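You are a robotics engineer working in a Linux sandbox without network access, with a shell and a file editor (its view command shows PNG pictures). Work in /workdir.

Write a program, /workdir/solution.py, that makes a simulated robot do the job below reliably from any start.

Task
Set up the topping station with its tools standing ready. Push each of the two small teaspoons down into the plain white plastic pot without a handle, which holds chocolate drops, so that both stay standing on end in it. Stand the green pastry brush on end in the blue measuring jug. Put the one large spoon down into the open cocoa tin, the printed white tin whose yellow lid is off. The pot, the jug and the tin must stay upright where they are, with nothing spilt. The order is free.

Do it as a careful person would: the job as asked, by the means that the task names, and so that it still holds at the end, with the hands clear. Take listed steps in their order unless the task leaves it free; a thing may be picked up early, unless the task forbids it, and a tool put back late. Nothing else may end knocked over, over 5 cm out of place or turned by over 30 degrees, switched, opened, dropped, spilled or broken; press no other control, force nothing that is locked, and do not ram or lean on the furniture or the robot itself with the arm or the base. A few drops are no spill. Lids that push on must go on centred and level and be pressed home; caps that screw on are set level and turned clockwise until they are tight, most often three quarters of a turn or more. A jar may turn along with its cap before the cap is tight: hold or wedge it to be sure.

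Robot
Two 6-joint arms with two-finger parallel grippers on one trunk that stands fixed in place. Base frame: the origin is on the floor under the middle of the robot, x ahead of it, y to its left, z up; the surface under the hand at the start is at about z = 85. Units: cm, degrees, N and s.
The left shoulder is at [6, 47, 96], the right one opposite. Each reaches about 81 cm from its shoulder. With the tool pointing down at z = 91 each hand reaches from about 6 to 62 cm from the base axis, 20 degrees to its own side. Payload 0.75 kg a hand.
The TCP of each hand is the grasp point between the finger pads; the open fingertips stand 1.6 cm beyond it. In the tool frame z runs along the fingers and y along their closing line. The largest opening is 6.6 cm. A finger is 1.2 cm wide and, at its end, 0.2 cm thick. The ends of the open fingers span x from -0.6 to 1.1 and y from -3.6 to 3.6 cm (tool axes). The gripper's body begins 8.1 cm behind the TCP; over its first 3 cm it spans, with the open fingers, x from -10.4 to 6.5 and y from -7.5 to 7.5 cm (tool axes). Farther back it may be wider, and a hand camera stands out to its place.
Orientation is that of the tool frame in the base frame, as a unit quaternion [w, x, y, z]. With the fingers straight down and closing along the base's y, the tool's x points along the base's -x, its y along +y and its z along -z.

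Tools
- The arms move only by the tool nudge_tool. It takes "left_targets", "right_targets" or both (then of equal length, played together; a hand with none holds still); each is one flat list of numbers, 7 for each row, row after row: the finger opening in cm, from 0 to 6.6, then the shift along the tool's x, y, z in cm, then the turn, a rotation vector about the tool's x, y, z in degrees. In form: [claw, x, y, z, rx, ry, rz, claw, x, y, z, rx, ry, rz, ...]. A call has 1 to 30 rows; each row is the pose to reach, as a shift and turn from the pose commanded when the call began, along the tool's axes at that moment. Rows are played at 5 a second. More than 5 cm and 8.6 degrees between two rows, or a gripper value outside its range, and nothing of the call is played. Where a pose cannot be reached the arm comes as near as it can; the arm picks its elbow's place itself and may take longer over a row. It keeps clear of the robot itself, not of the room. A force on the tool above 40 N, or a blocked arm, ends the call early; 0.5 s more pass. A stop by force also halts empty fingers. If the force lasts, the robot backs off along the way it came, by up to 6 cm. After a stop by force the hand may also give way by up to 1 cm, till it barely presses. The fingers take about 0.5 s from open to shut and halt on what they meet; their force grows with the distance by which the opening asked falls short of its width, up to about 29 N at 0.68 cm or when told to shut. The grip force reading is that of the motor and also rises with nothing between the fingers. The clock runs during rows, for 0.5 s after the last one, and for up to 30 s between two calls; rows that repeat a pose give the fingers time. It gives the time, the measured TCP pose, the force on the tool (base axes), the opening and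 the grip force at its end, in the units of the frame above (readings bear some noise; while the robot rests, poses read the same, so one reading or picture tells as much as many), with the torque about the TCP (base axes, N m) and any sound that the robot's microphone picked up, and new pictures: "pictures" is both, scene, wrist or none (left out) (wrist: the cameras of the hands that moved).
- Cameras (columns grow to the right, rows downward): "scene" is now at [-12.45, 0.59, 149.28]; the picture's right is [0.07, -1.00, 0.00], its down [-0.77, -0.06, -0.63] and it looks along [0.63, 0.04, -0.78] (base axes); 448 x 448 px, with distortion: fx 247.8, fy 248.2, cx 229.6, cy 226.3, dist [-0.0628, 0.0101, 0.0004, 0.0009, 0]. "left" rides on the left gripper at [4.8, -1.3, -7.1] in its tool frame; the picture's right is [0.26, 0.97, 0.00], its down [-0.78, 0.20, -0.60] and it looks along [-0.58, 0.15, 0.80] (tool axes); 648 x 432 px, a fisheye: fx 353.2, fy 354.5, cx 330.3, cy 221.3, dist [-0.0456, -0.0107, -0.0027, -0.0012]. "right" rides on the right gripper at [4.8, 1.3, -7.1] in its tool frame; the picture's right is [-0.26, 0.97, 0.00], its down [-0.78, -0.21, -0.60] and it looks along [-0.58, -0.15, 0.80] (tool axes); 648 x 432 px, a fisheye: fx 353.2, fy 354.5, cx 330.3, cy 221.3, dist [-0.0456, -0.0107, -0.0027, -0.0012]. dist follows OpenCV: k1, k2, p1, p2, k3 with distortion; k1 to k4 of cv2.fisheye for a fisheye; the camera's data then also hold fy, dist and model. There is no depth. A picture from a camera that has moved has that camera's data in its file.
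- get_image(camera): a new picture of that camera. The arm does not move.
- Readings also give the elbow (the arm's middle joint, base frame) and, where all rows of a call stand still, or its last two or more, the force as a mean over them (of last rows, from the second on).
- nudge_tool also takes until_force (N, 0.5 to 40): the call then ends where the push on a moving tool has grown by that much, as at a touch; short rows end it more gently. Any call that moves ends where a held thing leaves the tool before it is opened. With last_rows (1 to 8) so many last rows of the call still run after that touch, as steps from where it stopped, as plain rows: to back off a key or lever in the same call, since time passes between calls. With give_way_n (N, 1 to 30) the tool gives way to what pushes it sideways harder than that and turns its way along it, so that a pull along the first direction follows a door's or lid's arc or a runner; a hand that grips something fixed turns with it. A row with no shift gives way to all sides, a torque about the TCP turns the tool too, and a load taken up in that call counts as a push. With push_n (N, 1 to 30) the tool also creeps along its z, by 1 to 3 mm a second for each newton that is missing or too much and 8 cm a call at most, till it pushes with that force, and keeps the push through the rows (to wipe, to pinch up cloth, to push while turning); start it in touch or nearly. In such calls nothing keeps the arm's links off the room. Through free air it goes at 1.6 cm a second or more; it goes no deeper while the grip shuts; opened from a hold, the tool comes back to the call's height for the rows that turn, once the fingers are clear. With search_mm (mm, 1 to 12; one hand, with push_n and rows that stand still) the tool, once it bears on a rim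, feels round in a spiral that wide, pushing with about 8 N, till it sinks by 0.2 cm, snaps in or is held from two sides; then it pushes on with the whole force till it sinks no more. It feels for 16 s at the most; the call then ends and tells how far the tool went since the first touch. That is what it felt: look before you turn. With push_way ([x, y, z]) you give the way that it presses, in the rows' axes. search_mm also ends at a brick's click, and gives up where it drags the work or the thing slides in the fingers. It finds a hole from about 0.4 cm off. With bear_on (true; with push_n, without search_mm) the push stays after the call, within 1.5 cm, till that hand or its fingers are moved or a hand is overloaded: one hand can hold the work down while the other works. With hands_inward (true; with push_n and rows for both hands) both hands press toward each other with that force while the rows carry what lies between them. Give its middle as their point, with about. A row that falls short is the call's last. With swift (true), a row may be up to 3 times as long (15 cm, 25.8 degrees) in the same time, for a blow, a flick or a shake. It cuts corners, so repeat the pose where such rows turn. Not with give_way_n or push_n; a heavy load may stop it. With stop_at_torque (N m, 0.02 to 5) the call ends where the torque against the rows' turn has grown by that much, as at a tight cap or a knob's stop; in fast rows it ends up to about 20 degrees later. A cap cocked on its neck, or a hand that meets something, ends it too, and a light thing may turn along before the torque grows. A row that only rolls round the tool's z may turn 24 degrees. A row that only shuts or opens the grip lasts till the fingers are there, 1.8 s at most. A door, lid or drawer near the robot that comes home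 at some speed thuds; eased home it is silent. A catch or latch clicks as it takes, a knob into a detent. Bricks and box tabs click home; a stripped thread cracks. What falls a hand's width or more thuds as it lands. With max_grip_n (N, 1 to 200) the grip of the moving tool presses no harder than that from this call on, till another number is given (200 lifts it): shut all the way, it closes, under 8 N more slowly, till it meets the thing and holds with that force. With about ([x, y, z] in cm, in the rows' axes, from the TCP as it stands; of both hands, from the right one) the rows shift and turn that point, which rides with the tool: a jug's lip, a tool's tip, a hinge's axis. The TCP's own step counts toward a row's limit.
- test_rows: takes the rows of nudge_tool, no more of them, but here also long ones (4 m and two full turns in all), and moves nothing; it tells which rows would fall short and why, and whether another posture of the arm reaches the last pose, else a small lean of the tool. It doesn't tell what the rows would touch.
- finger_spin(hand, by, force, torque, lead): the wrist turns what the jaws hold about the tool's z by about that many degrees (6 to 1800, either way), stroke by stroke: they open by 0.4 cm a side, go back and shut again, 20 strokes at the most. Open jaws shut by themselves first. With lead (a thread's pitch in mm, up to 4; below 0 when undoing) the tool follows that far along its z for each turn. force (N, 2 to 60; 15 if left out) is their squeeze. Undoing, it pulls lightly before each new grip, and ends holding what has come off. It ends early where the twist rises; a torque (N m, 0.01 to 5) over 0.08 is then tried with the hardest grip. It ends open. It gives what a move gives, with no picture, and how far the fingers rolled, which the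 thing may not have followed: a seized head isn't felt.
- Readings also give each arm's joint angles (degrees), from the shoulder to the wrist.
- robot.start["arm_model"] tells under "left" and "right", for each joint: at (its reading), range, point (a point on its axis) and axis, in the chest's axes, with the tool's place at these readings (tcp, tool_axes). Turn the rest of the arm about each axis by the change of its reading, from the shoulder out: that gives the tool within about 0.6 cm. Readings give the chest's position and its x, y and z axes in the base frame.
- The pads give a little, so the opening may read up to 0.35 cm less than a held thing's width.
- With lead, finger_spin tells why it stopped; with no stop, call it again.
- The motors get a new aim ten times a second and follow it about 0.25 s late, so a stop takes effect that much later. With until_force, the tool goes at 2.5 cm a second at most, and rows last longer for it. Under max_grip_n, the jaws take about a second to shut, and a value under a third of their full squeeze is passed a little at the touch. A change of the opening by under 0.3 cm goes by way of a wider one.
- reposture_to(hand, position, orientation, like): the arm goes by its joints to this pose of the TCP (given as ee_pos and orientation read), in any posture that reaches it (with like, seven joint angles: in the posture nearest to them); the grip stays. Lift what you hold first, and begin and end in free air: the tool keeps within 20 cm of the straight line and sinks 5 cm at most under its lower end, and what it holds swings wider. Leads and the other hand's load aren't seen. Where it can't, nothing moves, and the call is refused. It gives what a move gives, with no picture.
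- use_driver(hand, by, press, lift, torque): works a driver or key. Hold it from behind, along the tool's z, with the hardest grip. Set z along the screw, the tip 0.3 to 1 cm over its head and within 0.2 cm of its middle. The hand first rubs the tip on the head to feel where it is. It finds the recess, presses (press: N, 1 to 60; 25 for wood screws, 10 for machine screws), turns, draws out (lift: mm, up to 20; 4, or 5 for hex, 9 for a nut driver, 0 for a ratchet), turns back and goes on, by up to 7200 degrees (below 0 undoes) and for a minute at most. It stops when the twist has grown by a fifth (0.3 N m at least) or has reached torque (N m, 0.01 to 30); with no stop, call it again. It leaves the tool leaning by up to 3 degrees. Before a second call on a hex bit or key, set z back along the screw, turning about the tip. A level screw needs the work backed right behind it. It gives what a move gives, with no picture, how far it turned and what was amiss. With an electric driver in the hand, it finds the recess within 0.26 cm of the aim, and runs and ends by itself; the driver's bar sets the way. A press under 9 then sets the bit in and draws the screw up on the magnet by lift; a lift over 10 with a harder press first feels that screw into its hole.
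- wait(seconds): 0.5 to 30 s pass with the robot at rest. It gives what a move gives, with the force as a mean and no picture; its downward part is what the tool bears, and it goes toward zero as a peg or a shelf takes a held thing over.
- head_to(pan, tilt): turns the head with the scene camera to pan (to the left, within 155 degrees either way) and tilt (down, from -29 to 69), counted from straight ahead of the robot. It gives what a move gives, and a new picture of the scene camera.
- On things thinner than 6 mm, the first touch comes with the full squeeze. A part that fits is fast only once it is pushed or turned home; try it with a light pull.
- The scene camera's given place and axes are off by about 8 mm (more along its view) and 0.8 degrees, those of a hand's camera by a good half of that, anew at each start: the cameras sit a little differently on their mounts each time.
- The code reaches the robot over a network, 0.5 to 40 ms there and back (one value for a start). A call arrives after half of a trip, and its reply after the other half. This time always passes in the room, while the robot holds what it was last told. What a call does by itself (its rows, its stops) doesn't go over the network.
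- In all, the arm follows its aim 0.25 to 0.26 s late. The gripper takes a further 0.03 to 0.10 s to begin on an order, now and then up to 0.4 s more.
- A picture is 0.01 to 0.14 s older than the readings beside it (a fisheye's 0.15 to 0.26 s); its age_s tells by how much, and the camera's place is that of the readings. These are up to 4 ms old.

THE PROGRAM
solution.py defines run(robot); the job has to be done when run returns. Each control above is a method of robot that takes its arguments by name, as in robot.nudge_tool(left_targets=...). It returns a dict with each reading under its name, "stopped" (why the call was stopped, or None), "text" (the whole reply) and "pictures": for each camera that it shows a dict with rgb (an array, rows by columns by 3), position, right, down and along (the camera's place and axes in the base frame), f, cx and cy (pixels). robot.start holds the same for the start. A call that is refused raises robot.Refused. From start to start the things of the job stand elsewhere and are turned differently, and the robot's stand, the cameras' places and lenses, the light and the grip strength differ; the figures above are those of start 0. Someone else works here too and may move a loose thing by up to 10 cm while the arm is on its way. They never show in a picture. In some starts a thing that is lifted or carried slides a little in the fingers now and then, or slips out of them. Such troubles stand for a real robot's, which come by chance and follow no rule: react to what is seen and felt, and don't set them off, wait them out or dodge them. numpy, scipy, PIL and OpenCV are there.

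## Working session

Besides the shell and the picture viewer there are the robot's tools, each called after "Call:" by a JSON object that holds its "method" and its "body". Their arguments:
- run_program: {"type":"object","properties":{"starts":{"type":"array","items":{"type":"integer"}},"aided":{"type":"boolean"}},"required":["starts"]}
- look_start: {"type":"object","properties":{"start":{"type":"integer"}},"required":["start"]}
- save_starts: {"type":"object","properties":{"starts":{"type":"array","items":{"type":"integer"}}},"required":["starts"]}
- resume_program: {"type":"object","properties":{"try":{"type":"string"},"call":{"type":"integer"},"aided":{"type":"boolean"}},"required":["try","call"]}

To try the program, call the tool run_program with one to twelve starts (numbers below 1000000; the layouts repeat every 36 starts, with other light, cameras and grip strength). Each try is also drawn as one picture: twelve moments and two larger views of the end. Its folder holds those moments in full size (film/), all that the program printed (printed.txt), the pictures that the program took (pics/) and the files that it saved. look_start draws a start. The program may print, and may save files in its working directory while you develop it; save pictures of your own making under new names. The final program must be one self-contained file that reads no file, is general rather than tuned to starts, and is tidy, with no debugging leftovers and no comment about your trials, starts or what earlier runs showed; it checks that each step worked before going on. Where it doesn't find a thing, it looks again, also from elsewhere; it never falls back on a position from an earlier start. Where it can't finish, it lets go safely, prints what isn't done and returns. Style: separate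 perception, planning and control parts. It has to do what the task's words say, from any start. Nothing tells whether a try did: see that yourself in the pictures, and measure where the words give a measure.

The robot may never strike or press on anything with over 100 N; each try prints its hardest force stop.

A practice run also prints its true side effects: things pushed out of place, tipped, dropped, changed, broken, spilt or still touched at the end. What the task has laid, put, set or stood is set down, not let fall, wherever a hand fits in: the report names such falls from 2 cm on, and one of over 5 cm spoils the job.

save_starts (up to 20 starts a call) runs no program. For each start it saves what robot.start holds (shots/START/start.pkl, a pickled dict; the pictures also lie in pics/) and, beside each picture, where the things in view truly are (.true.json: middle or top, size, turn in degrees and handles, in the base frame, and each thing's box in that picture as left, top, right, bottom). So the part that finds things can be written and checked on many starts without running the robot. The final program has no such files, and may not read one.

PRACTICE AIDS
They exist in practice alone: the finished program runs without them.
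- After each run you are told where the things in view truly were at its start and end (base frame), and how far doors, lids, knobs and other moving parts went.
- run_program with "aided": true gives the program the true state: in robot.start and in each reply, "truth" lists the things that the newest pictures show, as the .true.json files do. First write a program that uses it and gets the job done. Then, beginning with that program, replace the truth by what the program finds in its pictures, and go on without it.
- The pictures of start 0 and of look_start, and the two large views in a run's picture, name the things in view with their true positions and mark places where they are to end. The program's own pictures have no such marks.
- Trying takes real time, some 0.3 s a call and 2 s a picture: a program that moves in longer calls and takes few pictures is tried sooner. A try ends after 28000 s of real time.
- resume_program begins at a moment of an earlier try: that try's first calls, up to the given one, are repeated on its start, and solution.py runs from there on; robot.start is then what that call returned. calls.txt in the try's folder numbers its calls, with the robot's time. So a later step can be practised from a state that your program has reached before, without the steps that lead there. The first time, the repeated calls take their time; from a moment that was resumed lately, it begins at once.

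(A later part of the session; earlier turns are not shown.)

```bash
cd /workdir; cat src/14_table.py src/20_arm.py src/21_plan.py
```

```text
# ======================================================================================
# Perception: what is on the table
# ======================================================================================

def table_area(xs, ys, step):
    return grid(np.arange(*xs, step), np.arange(*ys, step), (TABLE,))


def area_around(point, reach, step):
    return grid(point[0] + steps(reach, step), point[1] + steps(reach, step), (TABLE,))


def find_front_edge(view):
    """A frame on the table's front edge, with x towards the table's middle."""
    line = vector(0, np.linspace(-45, 45, 46), 0)

    def frames(rows):
        return Pose(vector(rows[:, 0], 0, TABLE), turn_z(rows[:, 1]))

    def score(rows):
        edge = frames(rows)
        support = view.support(view.edges.wider(1), edge.points(line), edge.R[:, None, :, 1])[0]
        grey, busy = ([view.mean_at(image, edge.points(line + (x, 0, 0))) for x in (1.8, -1.8)]
                      for image in (view.grey, view.edges.any))
        return support + np.clip(grey[0] - grey[1], -0.5, 0.5) - busy[0]

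    tries = grid(np.arange(12, 38, 0.3), steps(20, 0.5))
    return frames(tries[[np.argmax(scores_of(score, tries))]])[0]


class Table:
    """The things as the scene camera shows them, shifted by what the hands have found of its error."""
    SURE_VESSEL = 0.25

    def __init__(self):
        self.vessels = {}
        self.lying = []
        self.clutter = np.zeros((0, 3))     # places where the table does not look bare
        self.edge = None
        self.shift = np.zeros(3)
        self.weight = 0.5

    def correct(self, shift, weight):
        """Weighs in one more finding of the shift."""
        self.weight += weight
        change = (shift - self.shift) * [1, 1, 0] * weight / self.weight
        self.shift = self.shift + change
        self.edge = self.edge.shifted(change)
        self.clutter = self.clutter + change
        self.vessels = {kind: one.shifted(change) for kind, one in self.vessels.items()}
        self.lying = [one.shifted(change) for one in self.lying]

    def inside(self, points):
        """How far points lie behind the table's front edge."""
        return self.edge.inverse().point(points)[..., 0]

    def columns(self, shift=0.0):
        """Cylinders that cover the vessels and what stands in them."""
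        columns = [cover(vessel.shifted(shift)) for vessel in self.vessels.values()
                   for cover in (vessel_columns, leaning_columns)]
        return np.concatenate([np.zeros((0, 5)), *columns])

    def seek_vessel(self, view, kind, area):
        for other in self.vessels.values():
            if other.kind is not kind:
                area = area[norm(area - other.foot) > kind.foot_radius + other.kind.foot_radius]
        return find_vessel(view, kind, area[self.inside(area) > 3], 1.0)

    def follow_vessel(self, view, known):
        """Where the view shows a known vessel; the known one itself if the view does not tell."""
        found = find_vessel(view, known.kind, area_around(known.foot, 1, 1.0), 1.0)
        if found.score < 0.8 * known.score:
            found = self.seek_vessel(view, known.kind, area_around(known.foot, 13, 1.0))
        shown = view.free[view.pixels(vessel_body(known))].mean()
        sure = shown > 0.6 and found.score > max(self.SURE_VESSEL, 0.7 * known.score)
        return replace(found, holds=known.holds) if sure else known

    def note_vessels(self, view):
        """Adds the vessels that the view shows, and follows the known ones."""
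        for kind in VESSELS:
            if kind in self.vessels:
                self.vessels[kind] = self.follow_vessel(view, self.vessels[kind])
            else:
                found = self.seek_vessel(view, kind, table_area((30, 86), (-64, 56), 1.0))
                if found.score > self.SURE_VESSEL:
                    self.vessels[kind] = found

    def note_clutter(self, view):
        area = table_area((18, 62), (-42, 42), 1.0)
        self.clutter = area[cv2.GaussianBlur(view.edges.any, (0, 0), 4)[view.pixels(area)] > 0.2]

    def any_vessel_moved(self, view):
        return any(norm(self.follow_vessel(view, known).foot - known.foot) > 3 for known in self.vessels.values())

    def utensils_in(self, view, kinds, area):
        """The utensils of these kinds, or that look alike, with their heads in the area; the surest first."""
        view = view.copy()
        margin = 2.5 if view.fisheye else 0.6
        for vessel in self.vessels.values():
            view.hide(vessel_body(vessel), margin * view.scale_at(vessel.mouth))
        if not view.fisheye:
            view.hide(self.edge.points(grid((0.7, -12), np.linspace(-75, 75, 9), (0,))), 0)
        area = area[self.inside(area) > -margin]
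        alike = [group for group in ((TEASPOON, SPOON), (BRUSH,)) if set(group) & set(kinds)]
        found = [one for group in alike for one in find_utensils(view, group, area)]
        return sorted((one for one in found if self.inside(one.middle) > -margin), key=lambda one: -one.score)

    def candidates(self, kind, futile):
        """The lying utensils of a kind that were not looked for in vain, the likeliest first."""
        vain = [one for one in futile if one.kind is kind]
        fresh = [one for one in self.lying if one.kind is kind and not any(overlap(one, other) for other in vain)]
        return sorted(fresh, key=lambda one: -one.score)

    def hemmed_in(self, utensil):
        """Whether its handle lies so near an empty vessel that a long utensil in that would be in the way."""
        return any(norm((utensil.spine()[:8] - vessel.foot)[:, :2]).min() < kind.rim_radius + 6.5
                   for kind, vessel in self.vessels.items()
                   if kind not in (POT, utensil.kind.vessel) and not vessel.holds)

    def bare_poses(self, kind):
        """Poses in which a utensil could lie clear of everything else."""
        rows = grid(np.arange(30, 50, 4), np.arange(-30, 31, 5), np.arange(0, 360, 20), (TABLE,))
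        poses = flat_poses(rows, kind.length / 2)
        spines = poses.points(kind.spine(np.linspace(0, kind.length, 6)))
        bare = (column_gaps(self.columns(), spines).min(1) > 5) & (self.inside(spines).min(1) > 5)
        for things, gap in [(other.spine(), 4.5) for other in self.lying] + [(self.clutter, 2.0)]:
            bare &= cKDTree(things[:, :2]).query(spines[..., :2])[0].min(1) > gap
        return poses[bare]


# ======================================================================================
# Planning: the arm, its body and the room
# ======================================================================================

class Kinematics:
    """A six-joint arm with a spherical wrist. Angles count as on the right arm, the wrist bent down."""
    JOINTS = [0, 1, 3, 4, 5, 6]

    def __init__(self, model, chest):
        points, axes = np.array(model["point"]), np.array(model["axis"])
        upper, fore, hand = points[3] - points[1], points[5] - points[3], model["tcp"] - points[5]
        self.shoulder = points[1] + chest
        self.lengths = norm(np.array([upper, fore, hand]))
        self.crook = float(np.degrees(np.arctan2(np.cross(UP, upper) @ axes[1], upper[2])) - model["at"][1])
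        self.signs = np.sign([axes[0, 2], 1, 1, axes[4] @ fore, 1, axes[6] @ hand])
        self.limits = np.array(model["range"])[self.JOINTS].T

    def angles(self, reading):
        return np.array(reading)[self.JOINTS] * self.signs

    def links(self, q):
        """The elbow, the wrist and the tool's pose."""
        waist = turn_z(q[..., 0])
        elbow = self.shoulder + (waist @ turn_y(q[..., 1] + self.crook))[..., 2] * self.lengths[0]
        fore = waist @ turn_y(q[..., 1] + q[..., 2])
        wrist = elbow + fore[..., 2] * self.lengths[1]
        R = fore @ turn_z(q[..., 3]) @ turn_y(q[..., 4]) @ turn_z(q[..., 5])
        return elbow, wrist, Pose(wrist + R[..., 2] * self.lengths[2], R)

    def tool(self, q):
        return self.links(q)[2]

    def solve(self, tool):
        """Joint angles for tool poses, and their ease: 1 far from all limits, below 0 out of reach."""
        upper, fore, hand = self.lengths
        w = tool.p - tool.R[..., 2] * hand - self.shoulder
        bend = np.arccos(np.clip((norm(w) ** 2 - upper ** 2 - fore ** 2) / (2 * upper * fore), -1, 1))
        lean = np.arctan2(norm(w[..., :2]), w[..., 2]) - np.arctan2(fore * np.sin(bend), upper + fore * np.cos(bend))
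        q1, q2, q3 = bearing(w), np.degrees(lean) - self.crook, np.degrees(bend) + self.crook
        M = transposed(turn_z(q1) @ turn_y(q2 + q3)) @ tool.R
        q = vector(q1, q2, q3, bearing(M[..., 2]), np.degrees(np.arccos(np.clip(M[..., 2, 2], -1, 1))),
                   np.degrees(np.arctan2(M[..., 2, 1], -M[..., 2, 0])))
        to_limit = np.minimum(q - self.limits[0], self.limits[1] - q).min(-1)
        ease = np.min([(upper + fore - 0.8 - norm(w)) / 4.6, (to_limit - 3) / 14, (q[..., 4] - 8) / 18,
                       (100 - np.abs(q1)) / 10, (norm(w[..., :2]) - 6) / 6], 0)
        return q, np.minimum(ease, 1)


HAND_BALLS = np.array(
    [(x, y, -9.6, 2.0) for x in (-1.5, 1.5) for y in (-6.2, -3.0, 3.0, 6.2)]
    + [(5.3, 0, -8.3, 2.4), (-9.2, 0, -12.3, 2.9), (-5.5, 0, -13.3, 2.6),
       (0, 0, -11.5, 3.8), (0, 0, -16.0, 4.2), (0, 0, -20.0, 4.5)])
FINGER_BALLS = np.array([(0.25, 0.1, 1.1, 0.62), (0.2, 0.3, -0.2, 1.05), (0.1, 0.7, -2.1, 1.6),
                         (-1.0, 1.3, -4.2, 1.45), (1.0, 1.3, -4.2, 1.45),
                         (-1.5, 1.7, -6.1, 1.6), (1.5, 1.7, -6.1, 1.6)])


def finger_balls(opening):
    return np.concatenate([(FINGER_BALLS + [0, opening / 2, 0, 0]) * [1, side, 1, 1] for side in (-1, 1)])


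def utensil_balls(kind, pose):
    along = np.linspace(0.5, kind.length - 0.8, 8)
    return np.c_[pose.points(kind.spine(along)), kind.half_width(along) + 0.4]


def body_balls(kinematics, q, carried):
    """Centres and radii of balls that cover an arm; 'carried' are further balls in the tool frame."""
    elbow, wrist, tool = kinematics.links(q)
    t = np.linspace(0, 1, 6)[1:, None]
    local = np.concatenate([carried, HAND_BALLS])
    centres = [tool.points(local[:, :3]), wrist[..., None, :] + (elbow - wrist)[..., None, :] * t,
               elbow[..., None, :] + (kinematics.shoulder - elbow)[..., None, :] * t[:3]]
    return np.concatenate(centres, -2), np.concatenate([local[:, 3], np.full(8, 4.6)])


def vessel_columns(vessel):
    """Upright cylinders that cover a vessel, as rows of x, y, radius, bottom and top."""
    top = vessel.mouth[2]
    columns = [(*vessel.foot[:2], vessel.kind.rim_radius + 0.1, TABLE, top)]
    for way in heading(np.array(vessel.handle_bearings)):
        columns += [(*(vessel.foot + out * way)[:2], 1.4, TABLE + 4, top) for out in (-5.6, 7.0, 9.0)]
    return np.array(columns)


def leaning_columns(vessel):
    """Cylinders that cover the handles that stand out of a vessel, whichever way they lean."""
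    return np.reshape([(*vessel.foot[:2], vessel.kind.rim_radius + 0.5 * (one.kind.length - vessel.kind.height),
                        vessel.mouth[2], TABLE + one.kind.length + 1) for one in vessel.holds], (-1, 5))


def column_gaps(columns, centres):
    """The distance from each point to the nearest column."""
    gaps = np.full(centres.shape[:-1], 99.0)
    for x, y, radius, bottom, top in columns:
        out = np.hypot(centres[..., 0] - x, centres[..., 1] - y) - radius
        over = np.maximum(centres[..., 2] - top, bottom - centres[..., 2])
        inside = np.minimum(np.maximum(out, over), 0)
        gaps = np.minimum(gaps, np.hypot(np.maximum(out, 0), np.maximum(over, 0)) + inside)
    return gaps


def wall_gaps(vessel, centres):
    """The distance from each point to the wall of a vessel."""
    out = norm((centres - vessel.foot)[..., :2]) - vessel.kind.rim_radius + 0.1
    return np.hypot(out, np.maximum(centres[..., 2] - vessel.mouth[2], 0)) - 0.1


def ball_gaps(balls, centres):
    """The distance from each point to the nearest ball."""
    gaps = np.full(centres.shape[:-1], 99.0)
    for centre, radius in zip(*balls):
        gaps = np.minimum(gaps, norm(centres - centre) - radius)
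    return gaps


@dataclass
class Room:
    """What an arm must keep clear of: columns, the other arm, and low things anywhere on the table."""
    columns: np.ndarray
    other_arm: tuple
    watched: Vessel = None      # does not count as hiding itself
    LOW_THINGS = 6.0
    ARM_GAP = 3.0

    def without(self, vessel):
        own = np.concatenate([vessel_columns(vessel), leaning_columns(vessel)])
        return Room(self.columns[norm(self.columns[:, None] - own).min(1) > 0], self.other_arm)

    def clearance(self, centres, radii, floor=TABLE + LOW_THINGS):
        gaps = np.minimum(column_gaps(self.columns, centres), centres[..., 2] - floor)
        return (np.minimum(gaps, ball_gaps(self.other_arm, centres) - self.ARM_GAP) - radii).min(-1)


def strain(ease):
    """The cost of an ease or a clearance given as a share of the comfortable one."""
    return np.where(ease > 0, 4 * (1 - np.clip(ease, 0, 1)) ** 2, np.inf)


def plan_path(kinematics, room, carried, start, goal):
    """Joint waypoints from start to goal that keep clear of the room, or None."""
    rng = np.random.default_rng(0)
    ends = np.array([start, goal])
    end_gaps = room.clearance(*body_balls(kinematics, ends, carried))
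    end_balls = body_balls(kinematics, ends, carried)[0]
    t = np.linspace(0, 1, 15)[:-1, None]

    def costs(vias):
        knots = np.concatenate([np.tile(start, (len(vias), 1, 1)), vias, np.tile(goal, (len(vias), 1, 1))], 1)
        legs = np.diff(knots, axis=1)
        q = (knots[:, :-1, None] + legs[:, :, None] * t).reshape(len(vias), -1, 6)
        centres, radii = body_balls(kinematics, q, carried)
        away = norm(centres[..., None, :, :] - end_balls).max(-1)
        wanted = np.minimum((end_gaps + 0.25 * away).min(-1) - 0.3, 4.0)
        lack = np.maximum(wanted - room.clearance(centres, radii), 0).max(-1)
        return norm(legs * [2, 2, 1.5, 0.5, 0.8, 0.4]).sum(-1) + 150 * lack, lack

    low = np.maximum(kinematics.limits[0] + 4, [-100, -70, 30, -180, 12, -180])
    high = kinematics.limits[1] - 4
    best = start + np.outer((1 / 3, 2 / 3), goal - start)
    cost, lack = (value[0] for value in costs(best[None]))
    for spread in (1.0, 1.0, 0.5, 0.5, 0.25, 1.5, 1.0, 0.5, 0.25, 0.12):
        if lack == 0:
            break
        noise = rng.normal(size=(90, 2, 6)) * [14, 16, 18, 25, 22, 30] * spread * rng.uniform(0.3, 1.2, (90, 1, 1))
        near_ends = ends + (best - ends) * rng.uniform(0, 1.2, (90, 2, 1))
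        vias = np.clip(np.where(rng.random((90, 1, 1)) < 0.5, best, near_ends) + noise, low, high)
        tried, lacks = costs(vias)
        if tried.min() < cost:
            best, cost, lack = vias[tried.argmin()], tried.min(), lacks[tried.argmin()]
    return np.array([*best, goal]) if lack < 1.5 else None


# ======================================================================================
# Planning: grasps, standing places and viewpoints
# ======================================================================================

HOVER = 5.5
LOW = 2.6
LIFT = 11.0
OVER_RIM = 4.5
RELEASE = 1.3
RELAY_COST = 4.0


def grasp_pose(kind, hold, side, tilt, roll=0):
    """The tool in the frame of a lying utensil: tilted towards its head, the open fingers down on the table.

    With side 1 the camera is on the side of the head, with -1 on that of the handle's end.
    """
    R = turn(vector(roll, 0, 0)) @ turn_y(180 - tilt) @ turn_z(90 + 90 * side)
    tips = fingertips(kind.opening) @ R.T
    return Pose(vector(hold - tips[:, 0].mean(), -tips[:, 1].mean(), -tips[:, 2].min()), R)


def end_in_view(tool):
    """How far the handle's end lies inside the hand camera's view, for a tool in a utensil's frame."""
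    return 2.4 - tool.inverse().p[0]


def hold_of(grasp):
    """How far from the handle's end a grasp has the fingertips."""
    return grasp.point((np.mean(FINGERTIP_X), 0, FINGERTIP_Z))[0]


def approach(kind, grasp, height):
    """The tool over a grasp. For one near the handle's end it is drawn back so far that its camera sees that."""
    over = grasp.shifted(UP * height)
    return over.shifted([np.clip(end_in_view(over), -5, 0) * (hold_of(grasp) < 1.2 * kind.hold), 0, 0])


def way_costs(kinematics, tools, clearance):
    """The strain of going through each row of tool poses."""
    q, ease = kinematics.solve(tools)
    costs = strain(ease.min(-1)) + strain(2 - np.abs(np.diff(q, axis=1)).max((1, 2)) / 30)
    able = np.isfinite(costs)
    if able.any():
        costs[able] += 1.5 * strain(clearance(q[able]).min(-1))
    return costs


def lying_costs(kinematics, room, kind, grasp, poses):
    """The strain of taking up, or laying down, a utensil that lies in each of the poses."""
    def clearance(q):
        return (room.clearance(*body_balls(kinematics, q, finger_balls(kind.opening)), 0) - 0.3) / 3.7

    way = [approach(kind, grasp, HOVER), approach(kind, grasp, LOW), grasp,
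           grasp.shifted(UP * HOVER), grasp.shifted(UP * LIFT)]
    return way_costs(kinematics, poses[:, None] @ Pose(np.array([one.p for one in way]), grasp.R), clearance)


def standing_poses(kind, vessel):
    """Poses of a utensil with its tip on the vessel's floor, and the ways in which they lean.

    It stands off the middle and leans outwards, so that it comes to rest on the nearest rim, nearly upright.
    """
    facing, side, lean = grid(np.arange(0, 360, 8), np.arange(0, 360, 30), kind.leans).T
    out = heading(facing + side)
    chord = angle_between(kind.spine(kind.length) - kind.spine(0), (1, 0, 0))
    R = turn(np.cross(UP, out) * lean[:, None]) @ turn_z(facing) @ turn_y(90 + chord)
    aside = kind.aside * (1 - 0.2 * np.abs(np.sin(np.radians(side))))
    tips = vessel.foot + out * aside[:, None] + UP * vessel.kind.floor
    return Pose(tips - rotated(R, kind.spine(kind.length)), R), out


def entry_shift(vessel, tip):
    """From where a tip stands in a vessel to where it waits before it goes in: over the mouth, near its middle."""
    return (vessel.foot - tip) * [0.7, 0.7, 0] + UP * (vessel.kind.height + OVER_RIM)


def plan_stand(kinematics, room, load, vessel, eye, near=None):
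    """The best pose in the vessel for a held utensil, and its cost.

    It should rather lean away from the hand, and the first teaspoon to one side, out of the second one's way.
    The brush should lean over its broad side, since on a corner it may topple any way.
    The hand should not hide it from the eye, and should rather stay near the given pose.
    """
    kind = load.kind
    poses, out = standing_poses(kind, vessel)
    tools = poses @ load.pose.inverse()
    pointing = bearing(tools.R[..., 2])
    best = 80 if kind is TEASPOON and not vessel.holds else 0
    costs = ((np.abs(wrapped(bearing(out) - pointing)) - best) / (70 if best else 200)) ** 2
    costs += 5 * (kind is BRUSH) * np.sum(out * poses.R[:, :, 1], -1) ** 2
    costs += 1.5 * np.maximum(1 - np.abs(wrapped(pointing - bearing(vessel.foot - eye))) / 35, 0)
    if near is not None:
        costs += (norm(rotvec_of(near.R.T @ tools.R)) / 10) ** 2
    standing = [other.shifted(vessel.foot) for other in vessel.holds]
    for other in standing:
        apart = norm(poses.points(kind.spine(np.array([2, kind.head])))[..., None, :2] - other.spine()[:, :2])
        costs += strain((apart.min((1, 2)) - 1.8) / 2.0)
    handles = [(*point[:2], 0.9, point[2] - 1, point[2] + 0.5) for other in standing for point in other.spine()]
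    narrows, around = np.reshape([*vessel_columns(vessel)[1:], *handles], (-1, 5)), room.without(vessel)
    fingers = finger_balls(2 * kind.half_width(kind.hold) + RELEASE)

    def clearance(q):
        centres, radii = body_balls(kinematics, q, fingers)
        walls, others = wall_gaps(vessel, centres) - radii, column_gaps(narrows, centres) - radii
        return np.min([(walls[..., :len(fingers)].min(-1) + 0.8) / 1.4, (walls[..., len(fingers):].min(-1) - 0.2) / 1.8,
                       (others.min(-1) + 0.2) / 1.8, (around.clearance(centres, radii, TABLE + 1) - 0.8) / 3.2], 0)

    shifts = entry_shift(vessel, poses.point(kind.spine(kind.length)))[:, None] * np.linspace(0, 1, 4)[:, None]
    costs += way_costs(kinematics, tools[:, None].shifted(shifts), clearance)
    return poses[np.argmin(costs)], costs.min()


@dataclass
class Plan:
    """Which hand takes a utensil and how. With 'relay' it first lays it down there, to take it anew."""
    cost: float
    hand: str
    grasp: Pose
    relay: Pose = None

    def likeness(self, other):
        return (self.hand == other.hand) / (1 + norm(rotvec_of(self.grasp.R.T @ other.grasp.R)) / 20)


def relay_grasps(kind):
    """Grasps that will do for moving a utensil on the table, with their costs."""
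    usual, far = np.minimum(kind.hold * np.array([1.6, 2.4]), 0.55 * kind.length)
    holds = [(kind.hold, 0), (usual, 0), (far, 0)] + [(far, roll) for roll in kind.rolls]
    for side, tilt, (hold, roll) in itertools.product((1, -1), steps(36, 12), holds):
        yield grasp_pose(kind, hold, side, tilt, roll), abs(hold - usual) / 8 + abs(roll) / 8


def plan_pick(arms, rooms, utensil, vessel, eye, bare_poses, failed):
    """The easiest way to get a lying utensil into its vessel, or None. It shuns plans like the failed ones."""
    kind = utensil.kind
    ways = []
    for hand, side, tilt in itertools.product(HANDS, (1, -1), kind.tilts):
        grasp = grasp_pose(kind, kind.hold, side, tilt)
        ways.append((hand, grasp, plan_stand(arms[hand], rooms[hand], Utensil(kind, grasp.inverse()), vessel, eye)[1]))

    def lying(hand, grasp, poses):
        return lying_costs(arms[hand], rooms[hand], kind, grasp, poses) + angle_between(grasp.R[:, 2], -UP) / 100

    def rank(plan):
        return plan.cost + sum(3 * plan.likeness(other) for other in failed)

    plans = [Plan(lying(hand, grasp, utensil.pose[None])[0] + stand, hand, grasp) for hand, grasp, stand in ways]
    if min(map(rank, plans)) > RELAY_COST + min(stand for _, _, stand in ways) and len(bare_poses.p):
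        onward = np.min([lying(hand, grasp, bare_poses) + stand for hand, grasp, stand in ways if stand < np.inf]
                        or [np.inf], 0)
        onward += RELAY_COST + norm(bare_poses.p - utensil.pose.p) / 100
        picks = [Plan(lying(hand, grasp, utensil.pose[None])[0] + cost, hand, grasp)
                 for hand, (grasp, cost) in itertools.product(HANDS, relay_grasps(kind))]
        for pick in sorted(picks, key=rank)[:10]:
            total = pick.cost + lying(pick.hand, pick.grasp, bare_poses) + onward
            plans.append(replace(pick, cost=total.min(), relay=bare_poses[np.argmin(total)]))
    best = min(plans, key=rank)
    return best if np.isfinite(best.cost) else None


def plan_view(kinematics, room, sight, points, distances, elevations, liking):
    """Joint angles from which a hand's camera sees the points well, or None.

    'sight' is a view of that camera in the tool's frame; 'liking' adds costs for angles and camera places.
    """
    aim = unit(vector(np.mean(FINGERTIP_X) + 1.0, 0, FINGERTIP_Z) - sight.pose.p)
    across = unit(np.cross(aim, (1, 0, 0)))
    rows = grid(np.arange(0, 360, 15), elevations, np.arange(0, 360, 20), distances)
    rays = turn_z(rows[:, 0]) @ turn_y(90 + rows[:, 1]) @ turn_z(rows[:, 2])
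    R = rays @ np.array([np.cross(across, aim), across, aim])
    eyes = (points.min(0) + points.max(0)) / 2 - rays[..., 2] * rows[:, 3:]
    tools = Pose(eyes - R @ sight.pose.p, R)
    q, ease = kinematics.solve(tools)
    shown = cv2.erode(sight.free, np.ones((41, 41)))[sight.pixels(tools.inverse().points(points))].mean(-1)
    costs = strain(ease) + 10 * (1 - shown) + liking(q, eyes) + rows[:, 3] / 10
    few = np.argsort(costs)[:1500]
    lines = points + (eyes[few, None, None] - points) * np.linspace(0.1, 0.9, 12)[:, None, None]
    screens = room.without(room.watched).columns if room.watched else room.columns
    hidden = (np.minimum(column_gaps(screens, lines), ball_gaps(room.other_arm, lines)) < 0.5).any(1).mean(-1)
    clearance = room.clearance(*body_balls(kinematics, q[few], finger_balls(FULL_OPENING)))
    costs = costs[few] + 10 * hidden + strain((clearance - 2) / 4)
    return q[few[np.argmin(costs)]] if np.isfinite(costs.min()) else None
```

```bash
cd /workdir; cat src/30_control.py
```

```text
# ======================================================================================
# Control: moving the soft arms
# ======================================================================================

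class Trouble(Exception):
    """A step did not work; the job looks anew and tries again."""


class Moved(Trouble):
    """A vessel no longer stands where the step was planned for."""


class Link:
    """The robot with its newest readings."""

    def __init__(self, robot):
        self.robot = robot
        self.readings = dict(robot.start)

    def call(self, name, **arguments):
        try:
            reply = getattr(self.robot, name)(**arguments)
        except self.robot.Refused as refusal:
            raise Trouble(f"{name} was refused: {refusal}") from refusal
        self.readings.update(reply)
        return reply

    def picture(self, camera):
        return self.call("get_image", camera=camera)["pictures"][camera]


def subdivided(kinematics, knots, step, swing):
    """Joint knots with more between them, so that the tool goes at most 'step' cm and 'swing' degrees."""
    path = [knots[0]]
    for a, b in zip(knots, knots[1:]):
        t = np.linspace(0, 1, 9)[:, None]
        tools = kinematics.tool(a + (b - a) * t)
        turned = norm(rotvec_of(transposed(tools.R[:-1]) @ tools.R[1:]))
        need = 8 * max(norm(np.diff(tools.p, axis=0)).max() / step, turned.max() / swing, np.abs(b - a).max() / 90)
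        path += list(a + (b - a) * np.linspace(0, 1, int(need) + 2)[1:, None])


class Arm:
    """One arm. Each joint trails its command by its friction, which the commands make up for."""

    def __init__(self, link, hand):
        self.link, self.hand = link, hand
        self.kinematics = Kinematics(link.readings["arm_model"][hand], np.array(link.readings["chest position"]))
        self.ways = np.zeros(6)
        self.command = self.q - self.trail(self.q, self.ways)
        self.claw = FULL_OPENING
        self.load = None        # the held utensil, in the tool frame
        self.grasp = None       # how it was taken from the table
        self.mount_errors = []
        self.sight = self.set_right(View(link.readings["pictures"][hand]))
        self.sight.pose = self.tool.inverse() @ self.sight.pose

    @property
    def q(self):
        return self.kinematics.angles(self.link.readings[self.hand + "_joint angles"])

    @property
    def tool(self):
        return self.kinematics.tool(self.q)

    @property
    def opening(self):
        return self.link.readings[self.hand + "_opening"]

    @property
    def force(self):
        return np.array(self.link.readings[self.hand + "_force"])

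    def carried(self):
        """Balls that cover the fingers and what they hold, in the tool frame."""
        fingers = finger_balls(self.opening)
        return np.concatenate([fingers, utensil_balls(self.load.kind, self.load.pose)]) if self.load else fingers

    def balls(self):
        return body_balls(self.kinematics, self.q, self.carried())

    def trail(self, q, ways):
        """The reading less the command, for joints that last moved in the given ways (1 or -1)."""
        elbow, wrist, tool = self.kinematics.links(q)
        out = heading(q[0])
        load = (elbow - self.kinematics.shoulder + 0.5 * (wrist - elbow) + 0.15 * (tool.p - wrist)) @ out / 30
        middle = np.array([0, 0.2 + 1.0 * load, 0.43, 0, 0.1, 0])
        friction = np.array([0.14, 0.45 + 0.6 * abs(load), 0.33, 0.16, 0.2, 0.25])
        return middle - friction * ways

    def follow(self, knots, step=3.5, learn=True, start=None):
        """Moves through joint knots. With 'start', goes on from that aim, as when pressing on something."""
        before = self.q
        path = subdivided(self.kinematics, [before if start is None else start, *knots], step, 2.1 * step)
        commands, reached = [self.command], path[0].copy()
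        moved = np.zeros(6)
        for i, q in enumerate(path[1:], 1):
            ahead = path[min(i + 1, len(path) - 1)] - reached
            ways = np.where(np.abs(ahead) > 0.15, np.sign(ahead), self.ways)
            if (ways != self.ways).any():
                commands.append(reached - self.trail(reached, ways))
            aim = np.where(ways * (q - reached) > 0, q, reached)
            moved = np.where(ways != self.ways, 0, moved) + np.abs(aim - reached)
            self.ways, reached = ways, aim
            commands.append(reached - self.trail(reached, ways))
        commands = np.clip(commands, self.kinematics.limits[0] + 0.5, self.kinematics.limits[1] - 0.5)
        self.play([*subdivided(self.kinematics, commands, 4.7, 8.2)[1:], commands[-1]])
        if learn:
            miss = self.q - self.command - self.trail(self.q, self.ways)
            self.command = self.command + np.where(moved > 0.25, 0.8, 0.4) * miss

    def play(self, commands, **options):
        """Plays joint commands as rows of the tool."""
        for i in range(0, len(commands), 30):
            chunk = np.array(commands[i:i + 30])
            relative = self.kinematics.tool(self.command).inverse() @ self.kinematics.tool(chunk)
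            rows = np.c_[np.full(len(chunk), self.claw), relative.p, rotvec_of(relative.R)]
            reply = self.link.call("nudge_tool", **{self.hand + "_targets": rows.ravel().tolist()}, **options)
            self.command = chunk[-1]
            if reply["stopped"] or np.abs(self.q - self.command).max() > 12:
                self.ways, self.command = np.zeros(6), self.q
                raise Trouble(f"the {self.hand} arm was stopped: {reply['stopped']}")

    def grip(self, claw, **options):
        self.claw = claw
        self.play([self.command] * 2, **options)

    def let_go(self):
        self.grip(min(self.opening + RELEASE, FULL_OPENING))
        self.load = None

    def holds_something(self):
        return self.load is not None and self.opening > 0.04

    def check_load(self):
        if not self.holds_something():
            raise Trouble(f"the {self.load.kind.name} is not in the hand")

    def load_guesses(self):
        """How the utensil may lie in the fingers. A handle that reads thin has rolled on its edge, to either side."""
        load, kind = self.load, self.load.kind
        if kind is BRUSH or self.opening > 0.85 * kind.half_width(kind.hold):
            return [load]
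        return [load.rolled(angle) for angle in ((0, 180) if abs(load.pose.R[1, 2]) > 0.7 else (90, -90))]

    def fingertip_height(self):
        return self.tool.point(fingertips(self.opening))[:, 2].min()

    def line(self, start, goal):
        """Joint knots along a straight line of the tool."""
        swing = rotvec_of(start.R.T @ goal.R)
        t = np.linspace(0, 1, int(norm(goal.p - start.p) / 1.5 + norm(swing) / 4) + 2)[1:, None]
        knots, ease = self.kinematics.solve(Pose(start.p + (goal.p - start.p) * t, start.R @ turn(swing * t)))
        if ease.min() < -0.15 or np.abs(np.diff(np.vstack([self.q, knots]), axis=0)).max() > 60:
            raise Trouble(f"the {self.hand} hand cannot go straight there")
        return knots

    def slide_to(self, goal, step=1.5, within=0.25):
        """Goes straight to a pose through free air and corrects until it is there."""
        for _ in range(3):
            self.follow(self.line(self.tool, goal), step)
            if norm(self.tool.p - goal.p) < within:
                return
        if norm(self.tool.p - goal.p) > 1.5:
            raise Trouble(f"the {self.hand} hand was held up on its way")

    def rise(self, height):
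        """Goes straight up by that height, or by as much of it as the arm reaches."""
        heights = np.linspace(0, height, 12)
        reached = np.minimum.accumulate(self.kinematics.solve(self.tool.shifted(np.outer(heights, UP)))[1]) > -0.15
        if reached[1]:
            self.slide_to(self.tool.shifted(UP * heights[reached][-1]), within=1.0)

    def press(self, way, most, lag=0.45, step=0.3, keep=0.2):
        """Creeps along a way until the hand falls behind by 'lag' cm or stalls with force; eases that to 'keep' cm.

        Tells whether it met something.
        """
        origin = self.tool
        aim, q = origin, self.q
        depths = np.linspace(0, most, int(np.ceil(most / step)) + 1)
        commands, reached = [self.command], 0.0
        for depth in depths[1:]:
            goal = origin.shifted(way * depth)
            knots = self.line(aim, goal)
            self.follow(knots, 1.0, learn=False, start=q)
            aim, q = goal, knots[-1]
            commands.append(self.command)
            before, reached = reached, (self.tool.p - origin.p) @ way
            if depth - reached > lag or (reached - before < 0.3 * step and -self.force @ way > 16):
                eased = min(reached + keep, depth - step)
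                self.play([[np.interp(eased, depths[:len(commands)], joint) for joint in np.transpose(commands)]])
                return True
        return False

    def unload(self):
        """Lifts the hand just so far that it no longer presses down."""
        origin = self.tool
        for height in np.arange(0.25, 1.1, 0.15):
            self.follow(self.line(self.tool, origin.shifted(UP * height)), learn=False)
            if self.tool.p[2] > origin.p[2] + 0.1:
                return

    def view(self):
        return self.set_right(View(self.link.picture(self.hand)))

    def set_right(self, view):
        """Corrects the place of the hand's camera by the fingers in its picture, and masks them."""
        tool = self.tool
        if self.opening > FULL_OPENING - 0.1 and len(self.mount_errors) < 5:
            error = camera_mount_error(view, tool)
            self.mount_errors += [] if error is None else [error]
        if self.mount_errors:
            view.pose = view.pose.shifted(tool.R @ np.median(self.mount_errors, 0))
        for side in (-1, 1):
            view.hide(tool.point(finger_body(side, self.opening)), 5 if self.mount_errors else 20)
        return view
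```

```bash
cd /workdir; cat src/40_job.py
```

```text
# ======================================================================================
# Control: the two arms at the table
# ======================================================================================

PARKED = np.array([0, -45, 105, 0, 110, 0.0])
HEAD_TILT = 44
WHOLE_TABLE = table_area((15, 84), (-62, 62), 0.5)


class Station:
    """The robot at the table: moves the arms past the things and keeps track of these."""

    def __init__(self, robot):
        self.link = Link(robot)
        self.arms = {hand: Arm(self.link, hand) for hand in HANDS}
        self.table = Table()
        self.scene = None       # the scene camera's view with both arms parked

    def other(self, arm):
        return next(other for other in self.arms.values() if other is not arm)

    def room(self, arm):
        return Room(self.table.columns(), self.other(arm).balls())

    def travel(self, arm, goal):
        """Takes an arm to joint angles, around whatever is in the way."""
        path = plan_path(arm.kinematics, self.room(arm), arm.carried(), arm.q, goal)
        if path is None:
            raise Trouble(f"the {arm.hand} arm finds no free way")
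        arm.follow(path, 2.5 if arm.load else 3.5)

    def travel_to(self, arm, pose):
        q, ease = arm.kinematics.solve(pose)
        if ease < -0.1:
            raise Trouble(f"the {arm.hand} hand does not reach there")
        self.travel(arm, q)

    def park(self, arm):
        if np.abs(arm.q - PARKED).max() > 8:
            self.travel(arm, PARKED)
        if arm.claw < FULL_OPENING and not arm.load:
            arm.grip(FULL_OPENING)

    def park_both(self):
        first, second = sorted(self.arms.values(), key=lambda arm: -arm.tool.p[2])
        try:
            self.park(first)
        finally:
            self.park(second)
        self.park(first)

    def scene_view(self):
        """A picture of the scene camera with the arms masked."""
        view = View(self.link.picture("scene"), 2)
        view.pose = view.pose.shifted(self.table.shift)
        for arm in self.arms.values():
            view.hide_balls(*body_balls(arm.kinematics, arm.q, finger_balls(arm.opening)), 1.5)
        return view

    def view_of(self, arm, points, distances, elevations, liking, room=None):
        """Takes a hand's camera to where it sees the points, and gives its view."""
        q = plan_view(arm.kinematics, room or self.room(arm), arm.sight, points, distances, elevations, liking)
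        if q is None:
            raise Trouble(f"the {arm.hand} hand finds no place to look from")
        self.travel(arm, q)
        view = arm.view()
        view.hide_balls(*self.other(arm).balls(), 1.0)
        return view

    def survey(self):
        """Parks the arms and finds the vessels and the lying utensils with the scene camera."""
        self.park_both()
        self.scene = self.scene_view()
        for arm in self.arms.values():
            self.scene.hide_balls(*arm.balls(), 1.5)
        if self.table.edge is None:
            self.table.edge = find_front_edge(self.scene)
        self.table.note_vessels(self.scene)
        self.table.note_clutter(self.scene)
        self.table.lying = self.table.utensils_in(self.scene, UTENSILS, WHOLE_TABLE)

    def other_views(self):
        """Views from elsewhere: with the head turned, then with the hands over the table."""
        for pan in (25, -25, 0):
            self.link.call("head_to", pan=pan, tilt=HEAD_TILT)
            yield self.scene_view()
        for x, y in itertools.product((36, 58), (10, -12, 32, -36)):
            arm = self.arms["left" if y > 0 else "right"]
            self.park(self.other(arm))
            yield self.view_of(arm, area_around((x, y), 9, 9), (34, 42), (45, 60, 75), lambda q, eyes: 0)

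    def search(self, kind, futile):
        """Looks from elsewhere until a utensil of that kind and its vessel are found."""
        views = self.other_views()
        for view in views:
            if kind.vessel not in self.table.vessels:
                self.table.note_vessels(view)
            for one in self.table.utensils_in(view, [kind], WHOLE_TABLE):
                if not any(overlap(one, known) and known.kind is one.kind for known in self.table.lying):
                    self.table.lying.append(one)
            if kind.vessel in self.table.vessels and self.table.candidates(kind, futile):
                break
        self.link.call("head_to", pan=0, tilt=HEAD_TILT)
        self.park_both()


# ======================================================================================
# Control: taking utensils up and laying them down
# ======================================================================================

def inspect(station, arm, utensil, grasp):
    """The utensils of the same kind that a hand's camera finds at and around the place of a lying one."""
    over = arm.kinematics.solve(utensil.pose @ approach(utensil.kind, grasp, HOVER))[0]
    view = station.view_of(arm, utensil.spine(), (27, 33), (55, 70, 85),
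                           lambda q, eyes: norm((q - over) * [2, 1, 1, 0.7, 1, 0.5]) / 25)
    found = station.table.utensils_in(view, [utensil.kind], area_around(utensil.middle, 16, 0.4))
    return [one for one in found if one.kind is utensil.kind and one.score > 0.25]


def find_handle(arm, utensil, hold, reach):
    """Where a lying utensil is, by a look from close above it."""
    lengthwise = reach * (end_in_view(utensil.pose.inverse() @ arm.tool) > -1.2)
    seen = refit_close(arm.view(), utensil, hold, reach, lengthwise)
    if seen.score < 0.18:
        raise Trouble(f"the {utensil.kind.name} is no longer under the hand")
    return seen


def straddle(station, arm, utensil, grasp):
    """Sets the fingertips on the table on both sides of a handle. Gives the utensil as it is found there."""
    kind, hold = utensil.kind, hold_of(grasp)
    station.travel_to(arm, utensil.pose @ approach(kind, grasp, HOVER))
    utensil = find_handle(arm, utensil, hold, 3.6)
    arm.slide_to(utensil.pose @ approach(kind, grasp, LOW))
    arm.grip(kind.opening)
    utensil = find_handle(arm, utensil, hold, 2.0)
    room = kind.opening / 2 - kind.half_width(hold) - 0.55
    for height, patience in ((1.6, 1), (1.2, 1), (1.2, 2)):
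        arm.slide_to((utensil.pose @ grasp).shifted(UP * height))
        if not arm.press(-UP, 4.5, keep=0.2 - 0.45 * kind.thickness):
            raise Trouble("the fingers do not find the table")
        touched = utensil.shifted(UP * np.clip(arm.fingertip_height() - utensil.pose.p[2], -2, 0.8))
        utensil = find_handle(arm, touched, hold, 1.6)
        miss = (utensil.pose.inverse() @ arm.tool).p - grasp.p
        if abs(miss[0]) < 0.18 * hold * patience and abs(miss[1]) < min(room, 0.7) and miss[2] < 0.2:
            return utensil
        arm.rise(1.4)
    raise Trouble(f"the fingers do not get around the {kind.name}")


def take(station, arm, utensil, grasp):
    """Takes a lying utensil up. Tells where its middle was found."""
    utensil = straddle(station, arm, utensil, grasp)
    along = (utensil.pose.inverse() @ arm.tool).p[0] - grasp.p[0]
    arm.grip(0, max_grip_n=utensil.kind.squeeze)
    if arm.opening > utensil.kind.opening - 1.8:    # the fingertips bind on the table
        arm.unload()
        arm.grip(0)
    arm.grasp = grasp.shifted([along, 0, 0])
    arm.load = Utensil(utensil.kind, arm.grasp.inverse())
    for height in (2, LIFT - 2):
        arm.check_load()
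        arm.rise(height)
    arm.check_load()
    arm.load = arm.load_guesses()[0]
    return utensil.middle


def lay(station, arm, pose, hang=0.0):
    """Lays the held utensil on the table. It may hang lower by 'hang' cm than it did when it was taken."""
    tool = (pose @ arm.grasp).shifted(UP * hang)
    station.travel_to(arm, tool.shifted(UP * HOVER))
    arm.slide_to(tool.shifted(UP * 2.0))
    arm.press(-UP, 4.5 + hang, lag=0.45 + hang / 25, step=0.3 + hang / 25)
    arm.let_go()
    arm.rise(LIFT)


def put_back(station, arm):
    """Lays the held utensil on the nearest bare place, as flat as the way it lies in the fingers allows."""
    kind, hold, way = arm.load.kind, hold_of(arm.grasp), arm.load.pose.R[:, 0]
    arm.grasp = grasp_pose(kind, hold, np.copysign(1, way[0]), min(90 - angle_between(way, (0, 0, 1)), 36))
    poses = station.table.bare_poses(kind)
    costs = lying_costs(arm.kinematics, station.room(arm), kind, arm.grasp, poses) + norm(poses.p - arm.tool.p) / 30
    if not np.isfinite(costs).any():
        raise Trouble(f"there is no place to lay the {kind.name}")
    lay(station, arm, poses[np.argmin(costs)], kind.length - hold - 3)


# ======================================================================================
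# Control: standing a utensil in its vessel
# ======================================================================================

class Insertion:
    """One hand stands its utensil in the vessel. The other hand's camera watches it from the side.

    A second view gives the distance: that of the scene camera or, where that is blocked, one that the
    watching hand took from another place.
    """

    def __init__(self, station, arm):
        self.station, self.arm, self.watcher = station, arm, station.other(arm)
        self.kind = arm.load.kind
        self.vessel = station.table.vessels[self.kind.vessel]
        self.error = np.zeros(3)    # where the cameras see the hand, less where it is read
        self.before = None          # the watching hand's view before the utensil came
        self.sureness = 0.0         # how well the vessel showed in it
        self.eyes = []              # the places from which it has watched
        self.earlier = None         # its views from another place, with the holding hand's pose and opening then

    def carry_out(self):
        """Tells whether the utensil was seen standing afterwards."""
        waiting = self.arm.q
        for _ in range(4):
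            entry = self.aim()[1]
            self.set_watch(entry)
            self.station.travel_to(self.arm, entry)
            tool = self.centre()
            if tool and self.lower(tool):
                return self.leave()
            self.station.travel(self.arm, waiting)
        if not tool:
            self.arm.load = self.arm.load.swung(30)
        raise Trouble("it does not go in" if tool else "it is not seen in the hand")

    def centre(self):
        """Brings the tip over the mouth. Gives the tool's pose to go down to, or None if the views do not tell."""
        arm = self.arm
        for _ in range(5):
            arm.check_load()
            if not self.measure():
                return None
            tool, entry = self.aim(arm.tool)
            miss = norm(arm.tool.point(arm.load.tip) - entry.point(arm.load.tip))
            swing = norm(rotvec_of(arm.tool.R.T @ entry.R))
            arm.slide_to(entry)
            if miss < 1.2 and swing < 8:
                return tool
        raise Trouble(f"the {self.kind.name} does not get over the {self.vessel.kind.name}")

    def aim(self, near=None):
        """The tool's poses with the held utensil on the vessel's floor, and over its mouth."""
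        arm, station = self.arm, self.station
        room, vessel = Room(station.table.columns(-self.error), self.watcher.balls()), self.vessel.shifted(-self.error)
        pose, cost = plan_stand(arm.kinematics, room, arm.load, vessel, station.scene.pose.p, near)
        if not np.isfinite(cost):
            raise Trouble(f"the {self.kind.name} cannot be stood up as it is held")
        tool = pose @ arm.load.pose.inverse()
        return tool, tool.shifted(entry_shift(vessel, tool.point(arm.load.tip)))

    def set_watch(self, entry):
        """Brings the other hand's camera to where it sees the vessel and, from the side, the coming utensil."""
        arm, station = self.arm, self.station
        coming = Utensil(self.kind, entry @ arm.load.pose)
        arrived = arm.kinematics.solve(entry)[0]
        centres, radii = body_balls(arm.kinematics, np.linspace(arm.q, arrived, 3), finger_balls(1.0))
        room = Room(station.table.columns(), (np.concatenate(centres), np.tile(radii, 3)), self.vessel)
        second_eye = (self.earlier[0] if self.earlier else station.scene).pose.p

        def liking(q, eyes):
            crossing = 90 - np.abs(90 - angle_between(coming.tip - eyes, coming.tip - second_eye))
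            sideways = unit((coming.tip - eyes) * [1, 1, 0]) @ entry.R[:, 1]
            again = sum(np.maximum(1 - angle_between(coming.tip - eyes, coming.tip - eye) / 25, 0) for eye in self.eyes)
            return 2 * strain((crossing - 15) / 50) + 2.5 * (1 - sideways ** 2) + 6 * again

        points = np.concatenate([vessel_body(self.vessel)[1::4], [self.vessel.foot] * 3, coming.spine()[2:]])
        self.before = station.view_of(self.watcher, points, (36, 43, 51, 60), (12, 24, 36, 48), liking, room)
        self.before.hide_balls(*arm.balls(), 1.0)
        self.eyes.append(self.before.pose.p)
        self.sureness = align_view(self.before, self.vessel, 7)
        if self.sureness < 0.25:
            raise Moved(f"the {self.vessel.kind.name} is not seen from the side")

    def watch(self):
        view = self.watcher.view()
        view.pose = self.before.pose
        return steady(view, self.before, self.vessel.mouth)

    def earlier_views(self):
        """The views from the other place, as if that camera had gone along with the holding hand since."""
        now, before, tool, _ = self.earlier
        now = now.copy()
        now.pose = self.arm.tool.shifted(self.error) @ tool.shifted(self.error).inverse() @ now.pose
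        return now, before

    def measure(self):
        """Measures how the utensil lies in the fingers and where these truly are. Tells whether that worked."""
        arm, station = self.arm, self.station
        close, scene = self.watch(), steady(station.scene_view(), station.scene, self.vessel.mouth)
        if station.table.any_vessel_moved(scene) or vessel_sureness(close, self.vessel) < 0.55 * self.sureness:
            raise Moved("a vessel was moved")
        if self.earlier and abs(arm.opening - self.earlier[3]) > 0.15:     # it has slipped since
            self.earlier = None
        far_views = self.earlier_views() if self.earlier else (scene, station.scene)
        hand = arm.tool.shifted(self.error)
        for swing in (0, 55):
            guesses = [Utensil(self.kind, hand @ load.swung(swing).pose) for load in arm.load_guesses()]
            seen, scores = max((fit_held((close, self.before), far_views, guess, hand.R[:, 1]) for guess in guesses),
                               key=lambda fit: sum(fit[1]))
            if scores[0] >= SURE_HELD:
                break
        if min(scores) < SURE_HELD:
            if scores[0] >= SURE_HELD:
                self.earlier = (close, self.before, arm.tool, arm.opening)
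            return False
        self.error = self.error + seen.at(self.kind.hold) - guesses[0].at(self.kind.hold)
        arm.load = Utensil(self.kind, arm.tool.shifted(self.error).inverse() @ seen.pose)
        if self.earlier:    # two views of one hand tell the distance no better than the readings do
            ray = unit(seen.middle - close.pose.p)
            self.error = self.error - 0.5 * (self.error @ ray) * ray
        return True

    def lower(self, tool):
        """Takes the utensil in and pushes it down to the vessel's floor. If it sticks, takes it out again."""
        arm, entry = self.arm, self.arm.tool
        if not arm.press(-UP, OVER_RIM + 2, lag=1.2, step=1.0):
            arm.slide_to(tool.shifted(UP * 2.4), step=0.8)
            arm.press(-UP, 7.0, lag=self.kind.push, step=0.38 * self.kind.push)
            if arm.tool.p[2] < tool.p[2] + 2:
                arm.unload()
                return True
        arm.slide_to(entry, step=0.8)
        return False

    def leave(self):
        """Lets go and lifts the hand away. Tells whether the utensil is then seen standing."""
        arm, table = self.arm, self.station.table
        placed = Utensil(self.kind, arm.tool.shifted(self.error) @ arm.load.pose)
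        arm.let_go()
        table.vessels[self.vessel.kind].holds += (placed.shifted(-self.vessel.foot),)
        arm.rise(LIFT)
        view = self.watch()
        view.hide_balls(*arm.balls(), 1.0)
        standing = fit_standing(view, self.before, self.vessel, placed)
        table.correct(table.shift - self.error, 4)
        return standing.score > 0.15


# ======================================================================================
# The job
# ======================================================================================

class Job:
    """Works through the utensils one at a time, and looks at the table anew before each and after any trouble."""
    ROUNDS = 30
    MOST_SETBACKS = 12

    def __init__(self, robot):
        self.station = Station(robot)
        self.table = self.station.table
        self.todo = [BRUSH, SPOON, TEASPOON, TEASPOON]
        self.failed = {kind: [] for kind in self.todo}      # the plans that did not work
        self.setbacks = dict.fromkeys(self.todo, 0)
        self.futile = []                                    # places where a hand's camera found nothing
        self.unsure = []

    def carry_out(self):
        station = self.station
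        station.link.call("head_to", pan=0, tilt=HEAD_TILT)
        kind = self.todo[0]
        for _ in range(self.ROUNDS):
            try:
                self.clear_hands()
                station.survey()
                self.recheck()
                hopeful = [kind for kind in self.todo if self.setbacks[kind] < self.MOST_SETBACKS]
                if not hopeful:
                    break
                kind = min(hopeful, key=self.urgency)
                self.advance(kind)
            except Trouble as trouble:
                print(f"{kind.name}: {trouble}")
                self.setbacks[kind] += 1
        self.finish()

    def waiting(self, kind):
        """The likeliest lying utensils of a kind, as many as are still to be done."""
        return self.table.candidates(kind, self.futile)[:self.todo.count(kind)]

    def urgency(self, kind):
        """What keeps failing waits for the others; what would get harder to reach goes first."""
        return self.setbacks[kind] // 2, not any(map(self.table.hemmed_in, self.waiting(kind)))

    def recheck(self):
        """Takes a utensil on again if it was not seen standing and one too many of its kind lies on the table."""
        for kind in list(self.unsure):
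            if sum(one.score > 0.3 for one in self.table.candidates(kind, self.futile)) > self.todo.count(kind):
                self.unsure.remove(kind)
                self.todo.append(kind)

    def plan(self, utensil):
        station, table, kind = self.station, self.table, utensil.kind
        arms = {hand: arm.kinematics for hand, arm in station.arms.items()}
        rooms = {hand: Room(table.columns(), body_balls(station.other(arm).kinematics, PARKED, FINGER_BALLS))
                 for hand, arm in station.arms.items()}
        plan = plan_pick(arms, rooms, utensil, table.vessels[kind.vessel], station.scene.pose.p,
                         table.bare_poses(kind), self.failed[kind])
        if plan is None:
            raise Trouble("no hand gets at it")
        return plan

    def choose(self, kind):
        """The utensil of that kind to take next. It is struck from the table's list."""
        table = self.table
        if kind.vessel not in table.vessels or not self.waiting(kind):
            self.station.search(kind, self.futile)
        if kind.vessel not in table.vessels or not self.waiting(kind):
            self.futile = []
            self.setbacks[kind] += 2
            raise Trouble("it or its vessel is not found")
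        utensil = max(self.waiting(kind), key=table.hemmed_in)
        table.lying.remove(utensil)
        return utensil

    def pick(self, utensil):
        """Looks at a utensil with the hand that is to take it, and takes it. Gives the plan that was followed."""
        station, table = self.station, self.table
        listed = utensil.middle - table.shift

        def learn(middle, weight):
            if norm(middle - table.shift - listed) < 4.5:
                table.correct(middle - listed, weight)

        plan = self.plan(utensil)
        for _ in range(3):
            arm = station.arms[plan.hand]
            station.park(station.other(arm))
            found = inspect(station, arm, utensil, plan.grasp)
            if not found:
                self.futile.append(utensil)
                raise Trouble("it is not where it seemed to be")
            seen = min(found, key=lambda one: norm(one.middle - utensil.middle))
            still = norm(seen.middle - utensil.middle) < 5 and abs(wrapped(seen.yaw - utensil.yaw)) < 10
            if still:
                learn(seen.middle, 1)
            utensil, plan = seen, self.plan(seen)
            if still and plan.hand == arm.hand:
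                break
        self.failed[utensil.kind].append(plan)
        arm = station.arms[plan.hand]
        station.park(station.other(arm))
        learn(take(station, arm, utensil, plan.grasp), 3)
        return plan

    def advance(self, kind):
        """Gets one utensil into its vessel, or to a place from where that can be done."""
        station = self.station
        plan = self.pick(self.choose(kind))
        arm = station.arms[plan.hand]
        if plan.relay:
            lay(station, arm, plan.relay)
            self.failed[kind] = []
            return
        for _ in range(3):
            try:
                if not Insertion(station, arm).carry_out():
                    self.unsure.append(kind)
                self.todo.remove(kind)
                self.failed[kind] = []
                return
            except Moved:
                arm.rise(4)
                station.survey()
        raise Trouble("the vessels do not stand still")

    def clear_hands(self):
        """Lifts the hands away from the things, and lays down what they hold."""
        for arm in sorted(self.station.arms.values(), key=lambda arm: arm.load is not None):
            if arm.holds_something():
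                arm.rise(max(TABLE + 19 - arm.tool.point(arm.load.tip)[2], 1))
                put_back(self.station, arm)
            elif arm.claw == 0:
                arm.let_go()
            if arm.tool.p[2] < TABLE + 17:
                arm.rise(TABLE + 19 - arm.tool.p[2])
            self.station.park(arm)

    def finish(self):
        for _ in range(3):
            try:
                self.clear_hands()
                break
            except Trouble as trouble:
                print(f"clearing the hands: {trouble}")
        for kind in self.todo:
            print(f"Not done: a {kind.name} is not in the {kind.vessel.name}.")
        for kind in self.unsure:
            print(f"Not confirmed: a {kind.name} was let go in the {kind.vessel.name}, but not seen standing.")
        if not self.todo and not self.unsure:
            print("The topping station is set up.")


def run(robot):
    Job(robot).carry_out()
```

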